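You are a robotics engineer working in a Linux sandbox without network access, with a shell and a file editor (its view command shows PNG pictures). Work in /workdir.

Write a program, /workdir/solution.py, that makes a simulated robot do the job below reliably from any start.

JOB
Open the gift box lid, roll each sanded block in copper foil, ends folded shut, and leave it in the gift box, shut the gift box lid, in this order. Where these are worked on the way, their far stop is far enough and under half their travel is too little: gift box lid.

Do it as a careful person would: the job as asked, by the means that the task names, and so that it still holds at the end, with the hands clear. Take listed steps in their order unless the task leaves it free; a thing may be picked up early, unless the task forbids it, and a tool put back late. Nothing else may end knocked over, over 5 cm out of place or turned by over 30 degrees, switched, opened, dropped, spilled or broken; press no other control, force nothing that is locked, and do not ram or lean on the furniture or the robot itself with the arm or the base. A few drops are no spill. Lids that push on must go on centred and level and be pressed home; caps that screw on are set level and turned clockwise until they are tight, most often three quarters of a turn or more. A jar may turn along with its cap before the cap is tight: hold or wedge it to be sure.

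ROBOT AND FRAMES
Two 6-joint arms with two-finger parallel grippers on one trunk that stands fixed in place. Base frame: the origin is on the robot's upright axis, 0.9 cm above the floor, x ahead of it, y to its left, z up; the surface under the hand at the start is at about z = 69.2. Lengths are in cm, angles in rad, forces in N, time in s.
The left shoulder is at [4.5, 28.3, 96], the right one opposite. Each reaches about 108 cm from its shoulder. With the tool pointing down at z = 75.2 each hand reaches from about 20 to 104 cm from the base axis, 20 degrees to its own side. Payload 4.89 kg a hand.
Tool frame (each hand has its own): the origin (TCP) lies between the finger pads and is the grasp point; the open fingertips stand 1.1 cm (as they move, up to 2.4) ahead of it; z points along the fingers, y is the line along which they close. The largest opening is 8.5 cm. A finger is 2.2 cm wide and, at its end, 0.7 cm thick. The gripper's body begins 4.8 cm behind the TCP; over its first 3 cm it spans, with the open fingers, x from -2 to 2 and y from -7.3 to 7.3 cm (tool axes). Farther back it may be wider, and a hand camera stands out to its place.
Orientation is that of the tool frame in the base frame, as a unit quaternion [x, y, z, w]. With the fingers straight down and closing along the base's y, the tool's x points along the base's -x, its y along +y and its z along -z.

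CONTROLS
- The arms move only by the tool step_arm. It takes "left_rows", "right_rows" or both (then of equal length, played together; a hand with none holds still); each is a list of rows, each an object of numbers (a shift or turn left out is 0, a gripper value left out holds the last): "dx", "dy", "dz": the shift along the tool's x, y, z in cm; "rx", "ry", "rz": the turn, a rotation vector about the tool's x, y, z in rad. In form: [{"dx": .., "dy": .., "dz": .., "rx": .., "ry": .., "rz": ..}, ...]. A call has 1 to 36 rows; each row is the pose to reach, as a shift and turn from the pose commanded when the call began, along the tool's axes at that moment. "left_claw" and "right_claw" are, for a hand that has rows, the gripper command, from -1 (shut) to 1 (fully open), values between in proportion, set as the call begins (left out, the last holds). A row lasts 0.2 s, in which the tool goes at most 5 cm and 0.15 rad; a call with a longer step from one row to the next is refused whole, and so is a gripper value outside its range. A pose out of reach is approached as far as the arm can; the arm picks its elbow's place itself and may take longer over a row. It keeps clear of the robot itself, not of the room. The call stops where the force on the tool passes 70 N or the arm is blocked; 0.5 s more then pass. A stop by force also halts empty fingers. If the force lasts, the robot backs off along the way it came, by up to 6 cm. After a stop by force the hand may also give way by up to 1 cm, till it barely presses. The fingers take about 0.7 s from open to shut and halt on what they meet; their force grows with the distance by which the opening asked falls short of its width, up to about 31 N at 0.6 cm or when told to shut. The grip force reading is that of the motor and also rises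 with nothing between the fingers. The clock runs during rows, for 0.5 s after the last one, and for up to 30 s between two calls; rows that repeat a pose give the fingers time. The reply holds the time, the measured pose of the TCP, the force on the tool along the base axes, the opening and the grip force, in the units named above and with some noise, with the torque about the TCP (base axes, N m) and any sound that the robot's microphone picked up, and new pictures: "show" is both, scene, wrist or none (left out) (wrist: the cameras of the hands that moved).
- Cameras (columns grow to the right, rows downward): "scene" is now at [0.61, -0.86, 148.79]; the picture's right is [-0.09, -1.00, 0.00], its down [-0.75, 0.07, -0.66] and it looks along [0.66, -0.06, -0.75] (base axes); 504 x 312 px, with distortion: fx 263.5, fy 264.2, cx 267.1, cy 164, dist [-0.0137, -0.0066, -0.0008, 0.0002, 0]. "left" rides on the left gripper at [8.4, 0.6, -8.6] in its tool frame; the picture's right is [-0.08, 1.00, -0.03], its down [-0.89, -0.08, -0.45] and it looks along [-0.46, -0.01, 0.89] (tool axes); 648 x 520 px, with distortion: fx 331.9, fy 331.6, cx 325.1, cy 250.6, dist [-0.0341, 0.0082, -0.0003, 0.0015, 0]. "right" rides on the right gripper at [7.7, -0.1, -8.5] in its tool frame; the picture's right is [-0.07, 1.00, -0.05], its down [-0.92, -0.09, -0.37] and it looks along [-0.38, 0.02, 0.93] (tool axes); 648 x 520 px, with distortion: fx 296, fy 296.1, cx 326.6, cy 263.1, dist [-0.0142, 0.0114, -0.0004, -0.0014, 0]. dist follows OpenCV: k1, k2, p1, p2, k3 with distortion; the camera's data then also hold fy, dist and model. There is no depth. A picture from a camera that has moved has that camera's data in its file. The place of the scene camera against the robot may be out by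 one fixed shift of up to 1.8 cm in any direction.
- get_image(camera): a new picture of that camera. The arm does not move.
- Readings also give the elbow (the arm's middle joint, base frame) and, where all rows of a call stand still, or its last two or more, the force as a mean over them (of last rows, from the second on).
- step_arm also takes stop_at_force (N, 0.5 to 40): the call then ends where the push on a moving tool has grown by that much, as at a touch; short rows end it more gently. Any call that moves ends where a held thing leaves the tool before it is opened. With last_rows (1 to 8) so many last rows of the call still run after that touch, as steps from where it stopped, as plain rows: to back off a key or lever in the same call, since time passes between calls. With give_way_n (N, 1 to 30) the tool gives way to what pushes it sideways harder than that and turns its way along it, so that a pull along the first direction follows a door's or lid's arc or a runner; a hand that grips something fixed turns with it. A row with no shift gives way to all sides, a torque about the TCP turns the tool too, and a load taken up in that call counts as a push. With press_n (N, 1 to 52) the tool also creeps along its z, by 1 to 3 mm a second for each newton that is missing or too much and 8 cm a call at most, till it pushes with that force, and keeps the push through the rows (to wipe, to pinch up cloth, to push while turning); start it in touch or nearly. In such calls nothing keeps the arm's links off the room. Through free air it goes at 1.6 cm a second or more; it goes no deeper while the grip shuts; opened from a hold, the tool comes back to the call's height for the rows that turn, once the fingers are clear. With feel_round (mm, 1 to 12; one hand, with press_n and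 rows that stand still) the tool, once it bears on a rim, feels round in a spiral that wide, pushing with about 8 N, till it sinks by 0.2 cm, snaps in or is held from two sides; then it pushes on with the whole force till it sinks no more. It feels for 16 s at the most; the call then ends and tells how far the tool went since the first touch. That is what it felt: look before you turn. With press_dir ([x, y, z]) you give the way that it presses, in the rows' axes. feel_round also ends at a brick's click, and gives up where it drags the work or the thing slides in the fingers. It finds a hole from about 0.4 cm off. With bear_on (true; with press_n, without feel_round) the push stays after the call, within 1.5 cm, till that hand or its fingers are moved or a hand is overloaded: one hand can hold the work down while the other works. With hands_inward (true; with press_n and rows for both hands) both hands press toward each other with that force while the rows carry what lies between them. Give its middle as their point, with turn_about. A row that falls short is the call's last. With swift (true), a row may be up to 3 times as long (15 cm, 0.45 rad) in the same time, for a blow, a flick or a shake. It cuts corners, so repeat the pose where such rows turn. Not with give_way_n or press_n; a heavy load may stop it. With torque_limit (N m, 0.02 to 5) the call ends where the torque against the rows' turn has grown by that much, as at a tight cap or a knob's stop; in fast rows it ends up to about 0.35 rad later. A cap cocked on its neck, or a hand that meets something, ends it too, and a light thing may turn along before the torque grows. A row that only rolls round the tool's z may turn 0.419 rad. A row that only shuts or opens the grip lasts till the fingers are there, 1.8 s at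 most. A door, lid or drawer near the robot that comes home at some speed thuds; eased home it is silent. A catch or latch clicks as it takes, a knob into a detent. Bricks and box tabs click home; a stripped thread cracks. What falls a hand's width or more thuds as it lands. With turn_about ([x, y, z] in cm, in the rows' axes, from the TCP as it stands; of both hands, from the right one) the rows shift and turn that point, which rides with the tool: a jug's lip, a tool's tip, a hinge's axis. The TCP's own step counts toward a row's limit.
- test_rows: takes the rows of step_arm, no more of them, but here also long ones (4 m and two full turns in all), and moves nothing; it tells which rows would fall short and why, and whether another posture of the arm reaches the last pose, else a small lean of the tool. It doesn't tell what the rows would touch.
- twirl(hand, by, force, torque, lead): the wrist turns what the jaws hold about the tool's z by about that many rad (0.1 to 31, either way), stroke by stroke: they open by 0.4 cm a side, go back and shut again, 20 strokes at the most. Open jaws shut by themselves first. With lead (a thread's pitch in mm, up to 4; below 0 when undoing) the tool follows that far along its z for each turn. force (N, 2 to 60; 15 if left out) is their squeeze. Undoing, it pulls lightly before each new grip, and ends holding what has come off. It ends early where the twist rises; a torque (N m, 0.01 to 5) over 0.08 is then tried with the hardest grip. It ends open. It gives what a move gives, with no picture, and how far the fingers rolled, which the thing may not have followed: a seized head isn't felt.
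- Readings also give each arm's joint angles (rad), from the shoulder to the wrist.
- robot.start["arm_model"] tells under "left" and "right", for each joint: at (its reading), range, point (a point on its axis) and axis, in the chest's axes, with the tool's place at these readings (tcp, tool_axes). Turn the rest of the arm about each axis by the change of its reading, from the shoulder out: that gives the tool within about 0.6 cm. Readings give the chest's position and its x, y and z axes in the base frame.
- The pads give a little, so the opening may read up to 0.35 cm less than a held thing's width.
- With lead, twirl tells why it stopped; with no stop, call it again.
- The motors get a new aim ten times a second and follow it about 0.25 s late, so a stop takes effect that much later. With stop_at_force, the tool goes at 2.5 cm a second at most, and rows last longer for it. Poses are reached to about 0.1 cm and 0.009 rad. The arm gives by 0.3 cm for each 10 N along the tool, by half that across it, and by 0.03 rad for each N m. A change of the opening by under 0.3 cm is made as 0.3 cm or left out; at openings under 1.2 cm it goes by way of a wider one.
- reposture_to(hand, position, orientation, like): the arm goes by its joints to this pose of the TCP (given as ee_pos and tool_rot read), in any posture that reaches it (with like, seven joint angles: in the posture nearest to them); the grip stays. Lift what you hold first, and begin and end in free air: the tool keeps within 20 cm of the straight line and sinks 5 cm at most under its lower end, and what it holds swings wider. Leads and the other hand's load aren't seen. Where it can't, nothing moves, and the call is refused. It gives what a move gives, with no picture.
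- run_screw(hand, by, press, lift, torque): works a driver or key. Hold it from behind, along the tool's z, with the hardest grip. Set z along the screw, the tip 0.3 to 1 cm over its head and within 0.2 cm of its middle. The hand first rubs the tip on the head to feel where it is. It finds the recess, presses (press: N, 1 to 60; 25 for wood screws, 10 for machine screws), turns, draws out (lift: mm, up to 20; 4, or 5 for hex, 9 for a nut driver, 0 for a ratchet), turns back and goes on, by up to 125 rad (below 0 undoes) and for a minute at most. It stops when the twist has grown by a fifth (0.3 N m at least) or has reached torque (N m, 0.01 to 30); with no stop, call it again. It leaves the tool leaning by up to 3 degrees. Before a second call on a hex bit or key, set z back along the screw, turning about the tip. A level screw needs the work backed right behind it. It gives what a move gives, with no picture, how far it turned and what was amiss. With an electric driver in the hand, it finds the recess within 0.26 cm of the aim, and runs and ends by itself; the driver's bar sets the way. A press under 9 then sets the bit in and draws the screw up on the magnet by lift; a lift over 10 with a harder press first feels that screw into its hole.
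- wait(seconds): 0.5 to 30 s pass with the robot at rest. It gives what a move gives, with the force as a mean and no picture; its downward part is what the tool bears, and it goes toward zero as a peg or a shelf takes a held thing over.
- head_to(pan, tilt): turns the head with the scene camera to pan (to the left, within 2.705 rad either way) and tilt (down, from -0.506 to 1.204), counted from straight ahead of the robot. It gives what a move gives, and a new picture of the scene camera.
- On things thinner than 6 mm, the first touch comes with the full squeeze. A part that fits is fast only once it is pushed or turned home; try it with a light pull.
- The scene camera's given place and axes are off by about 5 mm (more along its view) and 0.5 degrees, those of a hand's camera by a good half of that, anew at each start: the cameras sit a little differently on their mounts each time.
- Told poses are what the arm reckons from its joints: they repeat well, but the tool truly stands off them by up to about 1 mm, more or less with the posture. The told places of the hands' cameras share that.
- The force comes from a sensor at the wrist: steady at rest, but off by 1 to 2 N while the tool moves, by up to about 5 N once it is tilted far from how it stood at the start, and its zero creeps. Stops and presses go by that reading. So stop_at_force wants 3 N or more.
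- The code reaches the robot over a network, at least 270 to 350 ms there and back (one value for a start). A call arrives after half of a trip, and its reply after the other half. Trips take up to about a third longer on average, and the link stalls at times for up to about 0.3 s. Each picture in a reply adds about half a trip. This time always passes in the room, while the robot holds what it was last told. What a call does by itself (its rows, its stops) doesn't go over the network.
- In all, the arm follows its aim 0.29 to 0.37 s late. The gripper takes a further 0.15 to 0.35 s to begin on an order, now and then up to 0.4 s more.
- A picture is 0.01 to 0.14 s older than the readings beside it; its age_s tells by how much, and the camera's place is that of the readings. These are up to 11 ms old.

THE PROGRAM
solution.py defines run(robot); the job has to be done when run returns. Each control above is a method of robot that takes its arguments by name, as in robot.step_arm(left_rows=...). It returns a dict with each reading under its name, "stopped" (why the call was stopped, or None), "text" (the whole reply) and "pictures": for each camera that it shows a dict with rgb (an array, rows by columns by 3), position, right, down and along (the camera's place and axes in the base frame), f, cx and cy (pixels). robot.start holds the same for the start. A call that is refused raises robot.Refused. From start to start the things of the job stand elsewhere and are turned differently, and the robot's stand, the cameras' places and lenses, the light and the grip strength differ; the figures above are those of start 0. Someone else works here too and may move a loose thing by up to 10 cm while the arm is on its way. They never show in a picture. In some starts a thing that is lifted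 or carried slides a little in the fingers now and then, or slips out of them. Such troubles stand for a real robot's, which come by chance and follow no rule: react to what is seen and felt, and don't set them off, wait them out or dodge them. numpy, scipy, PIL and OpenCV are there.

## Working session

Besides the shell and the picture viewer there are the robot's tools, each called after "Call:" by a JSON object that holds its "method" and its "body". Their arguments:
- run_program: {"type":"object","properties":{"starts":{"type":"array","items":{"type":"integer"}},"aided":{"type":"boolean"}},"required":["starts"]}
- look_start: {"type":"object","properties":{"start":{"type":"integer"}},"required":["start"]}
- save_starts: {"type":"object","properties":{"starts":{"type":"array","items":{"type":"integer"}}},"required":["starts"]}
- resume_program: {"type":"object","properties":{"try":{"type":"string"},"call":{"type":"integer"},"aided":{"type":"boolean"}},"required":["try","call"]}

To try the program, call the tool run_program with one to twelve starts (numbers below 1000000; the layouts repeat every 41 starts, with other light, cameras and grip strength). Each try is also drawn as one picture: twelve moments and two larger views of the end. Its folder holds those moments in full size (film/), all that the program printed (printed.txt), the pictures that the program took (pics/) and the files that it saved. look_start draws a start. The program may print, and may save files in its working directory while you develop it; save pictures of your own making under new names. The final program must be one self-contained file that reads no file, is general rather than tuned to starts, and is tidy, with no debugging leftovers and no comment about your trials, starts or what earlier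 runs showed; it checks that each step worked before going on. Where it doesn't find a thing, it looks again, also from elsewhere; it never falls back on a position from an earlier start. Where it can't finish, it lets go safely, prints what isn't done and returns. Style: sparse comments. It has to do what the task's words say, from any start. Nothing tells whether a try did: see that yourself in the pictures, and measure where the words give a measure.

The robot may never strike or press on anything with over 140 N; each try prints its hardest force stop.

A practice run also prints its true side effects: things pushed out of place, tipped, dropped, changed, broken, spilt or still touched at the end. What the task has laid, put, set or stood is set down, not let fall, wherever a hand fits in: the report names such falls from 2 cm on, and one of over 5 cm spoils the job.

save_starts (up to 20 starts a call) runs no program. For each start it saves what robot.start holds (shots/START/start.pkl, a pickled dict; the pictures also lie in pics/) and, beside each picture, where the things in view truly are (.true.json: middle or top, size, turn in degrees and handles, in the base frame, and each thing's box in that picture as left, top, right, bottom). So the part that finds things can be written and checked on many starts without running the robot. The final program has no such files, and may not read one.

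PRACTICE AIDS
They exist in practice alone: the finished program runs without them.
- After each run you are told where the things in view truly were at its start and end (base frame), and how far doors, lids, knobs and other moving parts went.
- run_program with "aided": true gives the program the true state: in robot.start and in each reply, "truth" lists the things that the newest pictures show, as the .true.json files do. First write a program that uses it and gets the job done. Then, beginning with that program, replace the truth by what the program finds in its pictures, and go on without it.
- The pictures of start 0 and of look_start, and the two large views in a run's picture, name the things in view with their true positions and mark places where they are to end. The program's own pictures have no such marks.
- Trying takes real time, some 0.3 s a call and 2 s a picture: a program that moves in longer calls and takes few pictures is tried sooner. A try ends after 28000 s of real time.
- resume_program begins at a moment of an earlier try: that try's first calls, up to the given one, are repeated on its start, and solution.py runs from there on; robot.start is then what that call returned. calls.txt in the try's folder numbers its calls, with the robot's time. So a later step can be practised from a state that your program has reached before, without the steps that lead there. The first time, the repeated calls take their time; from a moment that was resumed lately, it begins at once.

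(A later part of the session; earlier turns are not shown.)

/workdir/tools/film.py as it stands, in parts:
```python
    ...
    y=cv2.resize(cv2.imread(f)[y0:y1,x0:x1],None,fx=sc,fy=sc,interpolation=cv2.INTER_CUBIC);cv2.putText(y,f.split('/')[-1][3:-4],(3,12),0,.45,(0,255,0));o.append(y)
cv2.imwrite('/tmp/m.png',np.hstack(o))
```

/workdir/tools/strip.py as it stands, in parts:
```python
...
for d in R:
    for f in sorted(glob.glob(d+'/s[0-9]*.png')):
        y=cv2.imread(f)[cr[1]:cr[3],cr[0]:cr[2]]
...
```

Call:
{"method": "run_program", "body": {"starts": [4,45,86,127,168,209,250,291,332], "aided": true}}

```text
start 4: the program ran to its end; ended at 207 s after 83 calls; force stops 0; side effects: roll foil is still touched; picture: runs/047_start4/film.png
truly, at the start (base frame, cm): gift box lid middle [87.2, 4.2, 75.5], turned to -0.0 degrees (shut 0.0, open 175.0); gift box top [87.3, 4.1, 70.4], turned -137.0 degrees; copper foil sheet middle [57.5, 11.1, 70.2], its own corners [[48.7, 20.3, 70.4], [49.4, 1.3, 70.4], [66.3, 1.9, 70.4], [65.7, 20.9, 70.4]], 100% lying open; copper foil sheet middle [58.3, -11.9, 70.2], its own corners [[49.5, -2.7, 70.4], [50.1, -21.7, 70.4], [67.1, -21.1, 70.4], [66.5, -2.1, 70.4]], 100% lying open; sanded block middle [71.2, 23.3, 71.0], turned 109.0 degrees; sanded block middle [73.6, -19.3, 71.0], turned -28.0 degrees
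truly, at the end (base frame, cm): gift box lid middle [87.2, 4.2, 75.5], turned to -0.0 degrees (shut 0.0, open 175.0); copper foil sheet middle [59.3, 8.3, 71.4], its own corners [[62.1, 0.5, 71.0], [58.9, 10.3, 70.3], [57.5, 13.7, 71.6], [64.7, 7.1, 70.8]], 20% lying open; copper foil sheet middle [58.3, -11.9, 70.2], its own corners [[49.5, -2.7, 70.4], [50.1, -21.7, 70.4], [67.1, -21.1, 70.4], [66.5, -2.1, 70.4]], 100% lying open; sanded block middle [61.7, 8.2, 71.3], turned -78.0 degrees; sanded block middle [73.6, -19.3, 71.0], turned -28.0 degrees; gift box middle [87.1, 4.3, 72.5], turned -137.0 degrees
truly, parts that move: gift box lid turns from 0 (shut) to 175 (open) degrees: -0 at the start, -0 to -0 on the way, -0 at the end

start 45: the program ran to its end; ended at 225 s after 88 calls; force stops 0; side effects: roll foil is still touched; picture: runs/047_start45/film.png
truly, at the start (base frame, cm): gift box lid middle [87.2, 4.2, 75.5], turned to -0.0 degrees (shut 0.0, open 175.0); gift box top [87.3, 4.1, 70.4], turned -137.0 degrees; copper foil sheet middle [57.5, 11.1, 70.2], its own corners [[48.7, 20.3, 70.4], [49.4, 1.3, 70.4], [66.3, 1.9, 70.4], [65.7, 20.9, 70.4]], 100% lying open; copper foil sheet middle [58.3, -11.9, 70.2], its own corners [[49.5, -2.7, 70.4], [50.1, -21.7, 70.4], [67.1, -21.1, 70.4], [66.5, -2.1, 70.4]], 100% lying open; sanded block middle [71.2, 23.3, 71.0], turned 109.0 degrees; sanded block middle [73.6, -19.3, 71.0], turned -28.0 degrees
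truly, at the end (base frame, cm): gift box lid middle [87.2, 4.2, 75.5], turned to -0.0 degrees (shut 0.0, open 175.0); gift box top [87.3, 4.1, 70.4], turned -137.0 degrees; copper foil sheet middle [57.7, 11.4, 71.1], its own corners [[58.8, 5.3, 72.3], [58.1, 17.6, 72.4], [57.4, 19.5, 70.6], [57.3, 5.0, 70.8]], 15% lying open; copper foil sheet middle [58.3, -11.9, 70.2], its own corners [[49.5, -2.7, 70.4], [50.1, -21.7, 70.4], [67.1, -21.1, 70.4], [66.5, -2.1, 70.4]], 100% lying open; sanded block middle [73.6, -19.3, 71.0], turned -28.0 degrees; gift box middle [87.1, 4.3, 72.5], turned -137.0 degrees
truly, parts that move: gift box lid turns from 0 (shut) to 175 (open) degrees: -0 at the start, -0 to -0 on the way, -0 at the end

start 86: the program ran to its end; ended at 208 s after 86 calls; force stops 0; side effects: roll block is still touched; roll foil is still touched; picture: runs/047_start86/film.png
truly, at the start (base frame, cm): gift box lid middle [87.2, 4.2, 75.5], turned to -0.0 degrees (shut 0.0, open 175.0); gift box top [87.3, 4.1, 70.4], turned -137.0 degrees; copper foil sheet middle [57.5, 11.1, 70.2], its own corners [[48.7, 20.3, 70.4], [49.4, 1.3, 70.4], [66.3, 1.9, 70.4], [65.7, 20.9, 70.4]], 100% lying open; copper foil sheet middle [58.3, -11.9, 70.2], its own corners [[49.5, -2.7, 70.4], [50.1, -21.7, 70.4], [67.1, -21.1, 70.4], [66.5, -2.1, 70.4]], 100% lying open; sanded block middle [71.2, 23.3, 71.0], turned 109.0 degrees; sanded block middle [73.6, -19.3, 71.0], turned -28.0 degrees
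truly, at the end (base frame, cm): gift box lid middle [87.2, 4.2, 75.5], turned to -0.0 degrees (shut 0.0, open 175.0); gift box top [87.3, 4.1, 70.4], turned -137.0 degrees; copper foil sheet middle [57.6, 7.6, 71.1], its own corners [[59.9, 0.7, 71.6], [59.2, 11.6, 70.2], [58.7, 12.6, 72.4], [58.6, 0.8, 70.7]], 19% lying open; copper foil sheet middle [58.3, -11.9, 70.2], its own corners [[49.5, -2.7, 70.4], [50.1, -21.7, 70.4], [67.1, -21.1, 70.4], [66.5, -2.1, 70.4]], 100% lying open; sanded block middle [57.7, 7.3, 71.3], turned -87.0 degrees; sanded block middle [73.6, -19.3, 71.0], turned -28.0 degrees; gift box middle [87.1, 4.3, 72.5], turned -137.0 degrees
truly, parts that move: gift box lid turns from 0 (shut) to 175 (open) degrees: -0 at the start, -0 to -0 on the way, -0 at the end

start 127: the program ran to its end; ended at 213 s after 83 calls; force stops 0; side effects: roll foil is still touched; picture: runs/047_start127/film.png
truly, at the start (base frame, cm): gift box lid middle [87.2, 4.2, 75.5], turned to -0.0 degrees (shut 0.0, open 175.0); gift box top [87.3, 4.1, 70.4], turned -137.0 degrees; copper foil sheet middle [57.5, 11.1, 70.2], its own corners [[48.7, 20.3, 70.4], [49.4, 1.3, 70.4], [66.3, 1.9, 70.4], [65.7, 20.9, 70.4]], 100% lying open; copper foil sheet middle [58.3, -11.9, 70.2], its own corners [[49.5, -2.7, 70.4], [50.1, -21.7, 70.4], [67.1, -21.1, 70.4], [66.5, -2.1, 70.4]], 100% lying open; sanded block middle [71.2, 23.3, 71.0], turned 109.0 degrees; sanded block middle [73.6, -19.3, 71.0], turned -28.0 degrees
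truly, at the end (base frame, cm): gift box lid middle [87.2, 4.2, 75.5], turned to -0.0 degrees (shut 0.0, open 175.0); gift box top [87.3, 4.1, 70.4], turned -137.0 degrees; copper foil sheet middle [57.1, 11.5, 71.2], its own corners [[57.7, 2.4, 70.5], [57.4, 18.2, 71.0], [54.8, 19.2, 70.6], [57.3, 2.5, 70.3]], 21% lying open; copper foil sheet middle [58.3, -11.9, 70.2], its own corners [[49.5, -2.7, 70.4], [50.1, -21.7, 70.4], [67.1, -21.1, 70.4], [66.5, -2.1, 70.4]], 100% lying open; sanded block middle [57.3, 11.0, 71.1], turned -88.0 degrees; sanded block middle [73.6, -19.3, 71.0], turned -28.0 degrees; gift box middle [87.1, 4.3, 72.5], turned -137.0 degrees
truly, parts that move: gift box lid turns from 0 (shut) to 175 (open) degrees: -0 at the start, -0 to -0 on the way, -0 at the end

start 168: the program ran to its end; ended at 225 s after 88 calls; force stops 0; side effects: roll foil is still touched; picture: runs/047_start168/film.png
truly, at the start (base frame, cm): gift box lid middle [87.2, 4.2, 75.5], turned to -0.0 degrees (shut 0.0, open 175.0); gift box top [87.3, 4.1, 70.4], turned -137.0 degrees; copper foil sheet middle [57.5, 11.1, 70.2], its own corners [[48.7, 20.3, 70.4], [49.4, 1.3, 70.4], [66.3, 1.9, 70.4], [65.7, 20.9, 70.4]], 100% lying open; copper foil sheet middle [58.3, -11.9, 70.2], its own corners [[49.5, -2.7, 70.4], [50.1, -21.7, 70.4], [67.1, -21.1, 70.4], [66.5, -2.1, 70.4]], 100% lying open; sanded block middle [71.2, 23.3, 71.0], turned 109.0 degrees; sanded block middle [73.6, -19.3, 71.0], turned -28.0 degrees
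truly, at the end (base frame, cm): gift box lid middle [87.2, 4.2, 75.5], turned to -0.0 degrees (shut 0.0, open 175.0); gift box top [87.3, 4.1, 70.4], turned -137.0 degrees; copper foil sheet middle [57.5, 11.3, 71.5], its own corners [[58.2, 4.9, 71.0], [58.1, 17.9, 71.8], [57.6, 17.6, 73.4], [57.8, 4.1, 70.1]], 16% lying open; copper foil sheet middle [58.3, -11.9, 70.2], its own corners [[49.5, -2.7, 70.4], [50.1, -21.7, 70.4], [67.1, -21.1, 70.4], [66.5, -2.1, 70.4]], 100% lying open; sanded block middle [57.5, 10.9, 71.6], turned -88.0 degrees; sanded block middle [73.6, -19.3, 71.0], turned -28.0 degrees; gift box middle [87.1, 4.3, 72.5], turned -137.0 degrees
truly, parts that move: gift box lid turns from 0 (shut) to 175 (open) degrees: -0 at the start, -0 to -0 on the way, -0 at the end

start 209: the program ran to its end; ended at 220 s after 86 calls; force stops 0; side effects: roll foil is still touched; picture: runs/047_start209/film.png
truly, at the start (base frame, cm): gift box lid middle [87.2, 4.2, 75.5], turned to -0.0 degrees (shut 0.0, open 175.0); gift box top [87.3, 4.1, 70.4], turned -137.0 degrees; copper foil sheet middle [57.5, 11.1, 70.2], its own corners [[48.7, 20.3, 70.4], [49.4, 1.3, 70.4], [66.3, 1.9, 70.4], [65.7, 20.9, 70.4]], 100% lying open; copper foil sheet middle [58.3, -11.9, 70.2], its own corners [[49.5, -2.7, 70.4], [50.1, -21.7, 70.4], [67.1, -21.1, 70.4], [66.5, -2.1, 70.4]], 100% lying open; sanded block middle [71.2, 23.3, 71.0], turned 109.0 degrees; sanded block middle [73.6, -19.3, 71.0], turned -28.0 degrees
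truly, at the end (base frame, cm): gift box lid middle [87.2, 4.2, 75.5], turned to -0.0 degrees (shut 0.0, open 175.0); gift box top [87.3, 4.1, 70.4], turned -137.0 degrees; copper foil sheet middle [57.6, 14.4, 71.1], its own corners [[58.6, 8.7, 70.3], [57.8, 20.9, 72.0], [58.1, 23.5, 70.4], [56.4, 8.1, 70.2]], 17% lying open; copper foil sheet middle [58.3, -11.9, 70.2], its own corners [[49.5, -2.7, 70.4], [50.1, -21.7, 70.4], [67.1, -21.1, 70.4], [66.5, -2.1, 70.4]], 100% lying open; sanded block middle [73.6, -19.3, 71.0], turned -28.0 degrees; gift box middle [87.1, 4.3, 72.5], turned -137.0 degrees
truly, parts that move: gift box lid turns from 0 (shut) to 175 (open) degrees: -0 at the start, -0 to -0 on the way, -0 at the end

start 250: the program ran to its end; ended at 213 s after 83 calls; force stops 0; side effects: roll foil is still touched; picture: runs/047_start250/film.png
truly, at the start (base frame, cm): gift box lid middle [87.2, 4.2, 75.5], turned to -0.0 degrees (shut 0.0, open 175.0); gift box top [87.3, 4.1, 70.4], turned -137.0 degrees; copper foil sheet middle [57.5, 11.1, 70.2], its own corners [[48.7, 20.3, 70.4], [49.4, 1.3, 70.4], [66.3, 1.9, 70.4], [65.7, 20.9, 70.4]], 100% lying open; copper foil sheet middle [58.3, -11.9, 70.2], its own corners [[49.5, -2.7, 70.4], [50.1, -21.7, 70.4], [67.1, -21.1, 70.4], [66.5, -2.1, 70.4]], 100% lying open; sanded block middle [71.2, 23.3, 71.0], turned 109.0 degrees; sanded block middle [73.6, -19.3, 71.0], turned -28.0 degrees
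truly, at the end (base frame, cm): gift box lid middle [87.2, 4.2, 75.5], turned to -0.0 degrees (shut 0.0, open 175.0); gift box top [87.3, 4.1, 70.4], turned -137.0 degrees; copper foil sheet middle [57.7, 10.8, 71.1], its own corners [[57.4, 5.2, 71.1], [57.7, 18.2, 70.6], [56.0, 19.5, 70.5], [56.3, 3.4, 70.8]], 18% lying open; copper foil sheet middle [58.3, -11.9, 70.2], its own corners [[49.5, -2.7, 70.4], [50.1, -21.7, 70.4], [67.1, -21.1, 70.4], [66.5, -2.1, 70.4]], 100% lying open; sanded block middle [57.5, 11.3, 71.3], turned -88.0 degrees; sanded block middle [73.6, -19.3, 71.0], turned -28.0 degrees; gift box middle [87.1, 4.3, 72.5], turned -137.0 degrees
truly, parts that move: gift box lid turns from 0 (shut) to 175 (open) degrees: -0 at the start, -0 to -0 on the way, -0 at the end

start 291: the program ran to its end; ended at 230 s after 88 calls; force stops 0; side effects: roll foil is still touched; picture: runs/047_start291/film.png
truly, at the start (base frame, cm): gift box lid middle [87.2, 4.2, 75.5], turned to -0.0 degrees (shut 0.0, open 175.0); gift box top [87.3, 4.1, 70.4], turned -137.0 degrees; copper foil sheet middle [57.5, 11.1, 70.2], its own corners [[48.7, 20.3, 70.4], [49.4, 1.3, 70.4], [66.3, 1.9, 70.4], [65.7, 20.9, 70.4]], 100% lying open; copper foil sheet middle [58.3, -11.9, 70.2], its own corners [[49.5, -2.7, 70.4], [50.1, -21.7, 70.4], [67.1, -21.1, 70.4], [66.5, -2.1, 70.4]], 100% lying open; sanded block middle [71.2, 23.3, 71.0], turned 109.0 degrees; sanded block middle [73.6, -19.3, 71.0], turned -28.0 degrees
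truly, at the end (base frame, cm): gift box lid middle [87.2, 4.2, 75.5], turned to -0.0 degrees (shut 0.0, open 175.0); gift box top [87.3, 4.1, 70.4], turned -137.0 degrees; copper foil sheet middle [57.6, 11.1, 71.1], its own corners [[57.8, 5.6, 72.3], [57.3, 18.0, 71.9], [56.9, 19.2, 70.1], [56.1, 4.2, 70.1]], 15% lying open; copper foil sheet middle [58.3, -11.9, 70.2], its own corners [[49.5, -2.7, 70.4], [50.1, -21.7, 70.4], [67.1, -21.1, 70.4], [66.5, -2.1, 70.4]], 100% lying open; sanded block middle [73.6, -19.3, 71.0], turned -28.0 degrees; gift box middle [87.1, 4.3, 72.5], turned -137.0 degrees
truly, parts that move: gift box lid turns from 0 (shut) to 175 (open) degrees: -0 at the start, -0 to -0 on the way, -0 at the end

start 332: the program crashed; ended at 107 s after 42 calls; force stops 0; side effects: roll foil is still touched; picture: runs/047_start332/film.png
truly, at the start (base frame, cm): gift box lid middle [87.2, 4.2, 75.5], turned to -0.0 degrees (shut 0.0, open 175.0); gift box top [87.3, 4.1, 70.4], turned -137.0 degrees; copper foil sheet middle [57.5, 11.1, 70.2], its own corners [[48.7, 20.3, 70.4], [49.4, 1.3, 70.4], [66.3, 1.9, 70.4], [65.7, 20.9, 70.4]], 100% lying open; copper foil sheet middle [58.3, -11.9, 70.2], its own corners [[49.5, -2.7, 70.4], [50.1, -21.7, 70.4], [67.1, -21.1, 70.4], [66.5, -2.1, 70.4]], 100% lying open; sanded block middle [71.2, 23.3, 71.0], turned 109.0 degrees; sanded block middle [73.6, -19.3, 71.0], turned -28.0 degrees
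truly, at the end (base frame, cm): gift box lid middle [87.2, 4.2, 75.5], turned to -0.0 degrees (shut 0.0, open 175.0); gift box top [87.3, 4.1, 70.4], turned -137.0 degrees; copper foil sheet middle [59.7, 8.2, 71.2], its own corners [[53.6, 7.1, 72.1], [66.1, 7.3, 74.9], [70.6, 12.4, 70.9], [52.6, 16.6, 72.1]], 62% lying open; copper foil sheet middle [58.3, -11.9, 70.2], its own corners [[49.5, -2.7, 70.4], [50.1, -21.7, 70.4], [67.1, -21.1, 70.4], [66.5, -2.1, 70.4]], 100% lying open; sanded block middle [61.1, 13.4, 71.5], turned 135.0 degrees; sanded block middle [73.6, -19.3, 71.0], turned -28.0 degrees; gift box middle [87.1, 4.3, 72.5], turned -137.0 degrees
truly, parts that move: gift box lid turns from 0 (shut) to 175 (open) degrees: -0 at the start, -0 to -0 on the way, -0 at the end
lost
```

```bash
cd /workdir; cat > tools/cols.py <<'EOF'
import sys,cv2,numpy as np,glob,re
# cols.py run scale crop... : one column per start, one row per snap (crop per row, last repeats)
R=sorted(glob.glob(f'/workdir/runs/{int(sys.argv[1]):03d}_*'),key=lambda d:int(d.split('start')[-1]));wd=int(sys.argv[2]);C=[list(map(int,c.split(','))) for c in sys.argv[3:]]
n=max(len(glob.glob(d+'/s[0-9]*.png')) for d in R);cols=[]
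for d in R:
    F=sorted(glob.glob(d+'/s[0-9]*.png'));o=[]
    for i in range(n):
        c=C[min(i,len(C)-1)];sz=(wd,int(wd*(c[3]-c[1])/(c[2]-c[0])))
        if i>=len(F): o.append(np.zeros((sz[1],sz[0],3),'uint8'));continue
        y=cv2.resize((255*(cv2.imread(F[i])[c[1]:c[3],c[0]:c[2]]/255.)**.65).astype('uint8'),sz,interpolation=cv2.INTER_AREA)
        cv2.putText(y,d.split('start')[-1]+' '+F[i].split('/')[-1][4:-4],(3,12),0,.45,(255,0,0));o.append(y)
    cols.append(np.vstack(o))
cv2.imwrite('/tmp/m.png',np.hstack(cols))
EOF
python3 tools/cols.py 47 178 225,30,425,470 235,170,415,400; for d in runs/047*; do echo $d $(grep "WIDTH" $d/log.txt | cut -c7- | tr '\n' ';'); grep "TEXT" $d/log.txt | grep -v "as was asked" | cut -c1-90; done
```

```text
runs/047_start127 B 1.88;A 1.79;B 2.77;A 2.77;B 1.85;A 1.85;B 2.83;f [-2.2 1.3 -0.7];
runs/047_start168 B 1.93;A 1.88;B 2.76;A 2.76;B 1.93;A 1.84;B 2.92;f [-8.1 2.6 0.2];f [ 0.7 -0.1 -0.6];
runs/047_start209 B 1.85;A 1.81;B 2.81;A 2.77;B 1.92;A 1.92;B 2.81;f [-0.4 -2.2 0.8];
runs/047_start250 B 1.88;A 1.8;B 2.75;A 2.8;B 1.95;A 1.93;B 2.8;f [-0.7 -2.8 0.9];
runs/047_start291 B 1.84;A 1.8;B 2.77;A 2.77;B 1.94;A 1.91;B 2.81;f [ 0. -2.3 -0.4];f [0.7 1.4 0.6];
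runs/047_start332 B 1.8;A 1.8;B 2.0;A 0.12;
runs/047_start4 B 1.8;A 1.84;B 2.81;A 2.76;B 1.93;A 1.88;B 2.76;f [-3.3 -2. 1. ];
runs/047_start45 B 1.88;A 1.81;B 2.76;A 2.76;B 1.92;A 1.92;B 2.8;f [ 2.2 -0.8 -0.8];f [-1. 0.7 1.1];
runs/047_start86 B 1.84;A 1.84;B 2.8;A 2.76;B 2.0;A 1.96;B 2.8;f [-1. 2.2 0.3];
```

View /tmp/m.png

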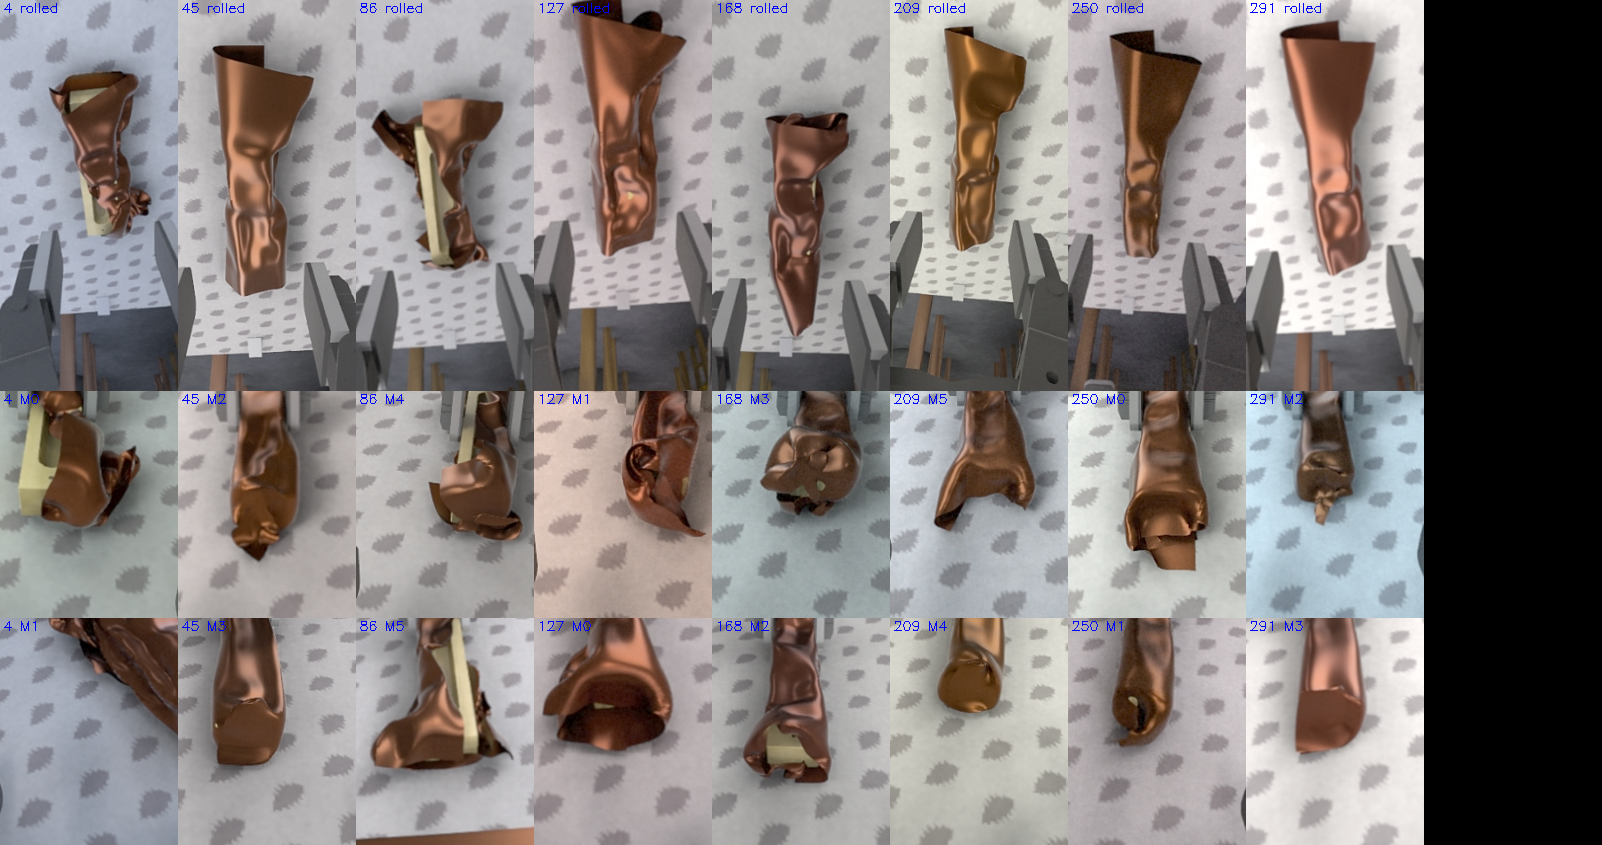

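```bash
cd /workdir && ls dev tools && cat dev/lib0.py
```

```text
dev:
e1.py
e10.py
e11.py
e12.py
e13.py
e14.py
e15.py
e16.py
e17.py
e18.py
e19.py
e2.py
e20.py
e21.py
e22.py
e23.py
e24.py
e25.py
e26.py
e27.py
e28.py
e29.py
e3.py
e4.py
e5.py
e6.py
e7.py
e8.py
e9.py
f1.py
f2.py
f3.py
lib0.py
var.py

tools:
cam.py
cols.py
film.py
layouts.py
mk.sh
mont.py
plotlay.py
strip.py
import numpy as np, cv2, json, time
from scipy.spatial.transform import Rotation as Rot, Slerp
import builtins
def print(*a):
    with open('log.txt','a') as f: builtins.print(*a,file=f)
UP=np.array([0,0,1.])
def unit(v):
    v=np.asarray(v,float); return v/np.linalg.norm(v)
def frame(z,y):
    z=unit(z); y=np.asarray(y,float); y=unit(y-z*(y@z)); return np.column_stack([np.cross(y,z),y,z])
def frame_x(z,x):
    z=unit(z); x=np.asarray(x,float); x=unit(x-z*(x@z)); return np.column_stack([x,np.cross(z,x),z])
def rot(axis,a): return Rot.from_rotvec(unit(axis)*a).as_matrix()
FLIP=np.diag([-1.,-1,1])
def rodr(k,a):
    K=np.array([[0,-k[2],k[1]],[k[2],0,-k[0]],[-k[1],k[0],0]]); return np.eye(3)+np.sin(a)*K+(1-np.cos(a))*K@K
class Chain:
    def __init__(s,start,side):
        m=start['arm_model'][side]; k=[0,1,3,4,5,6]; s.k=k
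        C=np.array(start['chest axes'],float).T; o=np.array(start['chest position'],float)
        s.q0=np.array(m['at'])[k]; s.lim=np.array(m['range'])[k]
        s.pt=np.array(m['point'])[k]@C.T+o; s.ax=np.array([unit(C@v) for v in np.array(m['axis'])[k]])
        s.p0=C@np.array(m['tcp'])+o; s.R0=C@Rot.from_matrix(np.array(m['tool_axes']).T).as_matrix()
    def fk(s,q):
        R=np.eye(3);t=np.zeros(3);P=[];A=[]
        for i in range(6):
            P.append(R@s.pt[i]+t);A.append(R@s.ax[i])
            Q=rodr(s.ax[i],q[i]-s.q0[i]); t=t+R@(s.pt[i]-Q@s.pt[i]); R=R@Q
        return R@s.p0+t,R@s.R0,np.array(P),np.array(A)
    def ik(s,p,R,q):
        q=np.array(q,float)
        for _ in range(60):
            p1,R1,P,A=s.fk(q); e=np.r_[(p-p1)/30,Rot.from_matrix(R@R1.T).as_rotvec()]
            if e@e<1e-7:
                q[5]=(q[5]+np.pi)%(2*np.pi)-np.pi
                return q
            J=np.vstack([np.cross(A,p1-P).T/30,A.T])
            d=J.T@np.linalg.solve(J@J.T+1e-3*np.eye(6),e); q+=d*min(1,.5/np.abs(d).max())
        return None
    def margin(s,q): return -1 if q is None else min((q-s.lim[:,0]).min(),(s.lim[:,1]-q).min())
class Arm:
    def __init__(s,robot,side):
        s.robot=robot; s.side=side; s.ch=Chain(robot.start if 'arm_model' in robot.start else START0,side); s.take(robot.start); s.sync()
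    def take(s,r):
        s.r=r; s.mp=np.array(r[s.side+'_ee_pos'],float); s.mR=Rot.from_quat(r[s.side+'_tool_rot']).as_matrix()
        s.q=np.array(r[s.side+'_joint angles'])[s.ch.k]; s.f=np.array(r[s.side+'_force']); s.w=r[s.side+'_gripper_width']
    def sync(s): s.p=s.mp.copy(); s.R=s.mR.copy()
    def rows(s,poses):
        out=[]
        for p,R in poses:
            d=s.R.T@(p-s.p); w=Rot.from_matrix(s.R.T@R).as_rotvec()
            out.append(dict(zip(('dx','dy','dz','rx','ry','rz'),map(float,(*d,*w)))))
        return out
    def dense(s,way,v=4.,w=.14):
        p0,R0=s.p,s.R; out=[]
        for p,R in way:
            p=p0 if p is None else np.asarray(p,float); R=R0 if R is None else R
            rv=Rot.from_matrix(R0.T@R).as_rotvec()
            n=max(1,int(np.ceil(max(np.linalg.norm(p-p0)/v,np.linalg.norm(rv)/w))))
            out+=[(p0+(p-p0)*k/n,R0@Rot.from_rotvec(rv*k/n).as_matrix()) for k in range(1,n+1)]
            p0,R0=p,R
        return out
    def path(s,way,v=4.,w=.14,grip=None,tag='',**kw):
        poses=s.dense(way,v,w)
        while poses:
            part,poses=poses[:36],poses[36:]
            a={s.side+'_rows':s.rows(part)}
            if grip is not None: a[s.side+'_claw']=float(np.clip(grip/4.25-1,-1,1))
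            k=dict(kw)
            if poses: k.pop('show',None)
            r=s.robot.step_arm(**a,**k); s.take(r)
            if r['stopped'] or 'press_n' in kw or 'give_way_n' in kw or 'out of reach' in r['text']: s.sync(); print('   TEXT',[l for l in r['text'].split('\n') if not l.startswith(('left','right','chest','head','time'))])
            else: s.p,s.R=part[-1]
            print(f"[{r['time_s']:.1f}] {s.side} {tag} p={s.mp} err={np.round(s.mp-part[-1][0],2)} f={s.f} w={s.w} gf={r[s.side+'_grip_force']} stop={(r['stopped'] or '')[:90]}", [l for l in r['text'].split('\n') if 'sound' in l.lower() or 'heard' in l.lower()] or '')
            if r['stopped'] or 'out of reach' in r['text']: break
        return r
    def go(s,p=None,R=None,**kw): return s.path([(p,R)],**kw)
    def travel(s,p,R,then=(),**kw):
        q1=s.ch.ik(np.asarray(p,float),R,s.q)
        if s.ch.margin(q1)<0: print('NO IK',p,q1); return s.path([(p,R),*then],**kw)
        n=int(max(np.abs(q1-s.q).max()/.3,1))+1
        way=[(s.p+(np.asarray(p)-s.p)*k/n,s.ch.fk(s.q+(q1-s.q)*k/n)[1]) for k in range(1,n)]
        return s.path(way+[(p,R),*then],**kw)
    def grip(s,w,**kw): return s.path([(None,None)],grip=w,**kw)
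def truth(r,name,key='centre'):
    T=r['truth']
    if isinstance(T,dict): T=T.get('things',T)
    out=[]
    for t in T:
        if t['name']==name and key in t and all(t[key]!=o[key] for o in out): out.append(t)
    return out
def tip(w): return -3.3+np.sqrt(5.749**2-(w/2-.55)**2)
def watch(A,target,frm,dist=9,elev=.6,**kw):
    d=unit(np.array([*unit(frm[:2])*np.cos(elev),np.sin(elev)]))
    R=frame_x(-d,UP)
    return A.travel(np.array(target)+d*dist-R[:,0]*0,R,**kw)
SN=[0]
def snap(robot,cam,tag=''):
    r=robot.get_image(camera=cam); SN[0]+=1
    cv2.imwrite(f's{SN[0]:02d}_{tag}.png',r['pictures'][cam]['rgb'][...,::-1])
    if 'truth' in r:
        for t in r['truth']:
            if 'foil' in t['name'] and t.get('lies_open',0)<2 or 'block' in t['name']: print('     ',SN[0],{k:v for k,v in t.items() if k not in('name','corners','size')})
    return r

def variant(robot): return int(__import__('re').findall(r'start(\d+)',__import__('os').getcwd())[0])//41
def both(L,R,wl,wr,**kw):
    n=max(len(wl),len(wr));wl=wl+[wl[-1]]*(n-len(wl));wr=wr+[wr[-1]]*(n-len(wr))
    for i in range(0,n,36):
        a,b=wl[i:i+36],wr[i:i+36]
        r=L.robot.step_arm(**{L.side+'_rows':L.rows(a),R.side+'_rows':R.rows(b)},**kw)
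        for A,w in((L,a),(R,b)):
            A.take(r)
            if r['stopped'] or 'out of reach' in r['text']: A.sync();print('   TEXT',[l for l in r['text'].split('\n') if not l.startswith(('left','right','chest','head','time'))])
            else: A.p,A.R=w[-1]
            print(f"[{r['time_s']:.1f}] both {A.side} p={A.mp} err={np.round(A.mp-w[-1][0],2)} f={A.f} w={A.w} stop={(r['stopped'] or '')[:90]}")
        if r['stopped']: break
    return r
```

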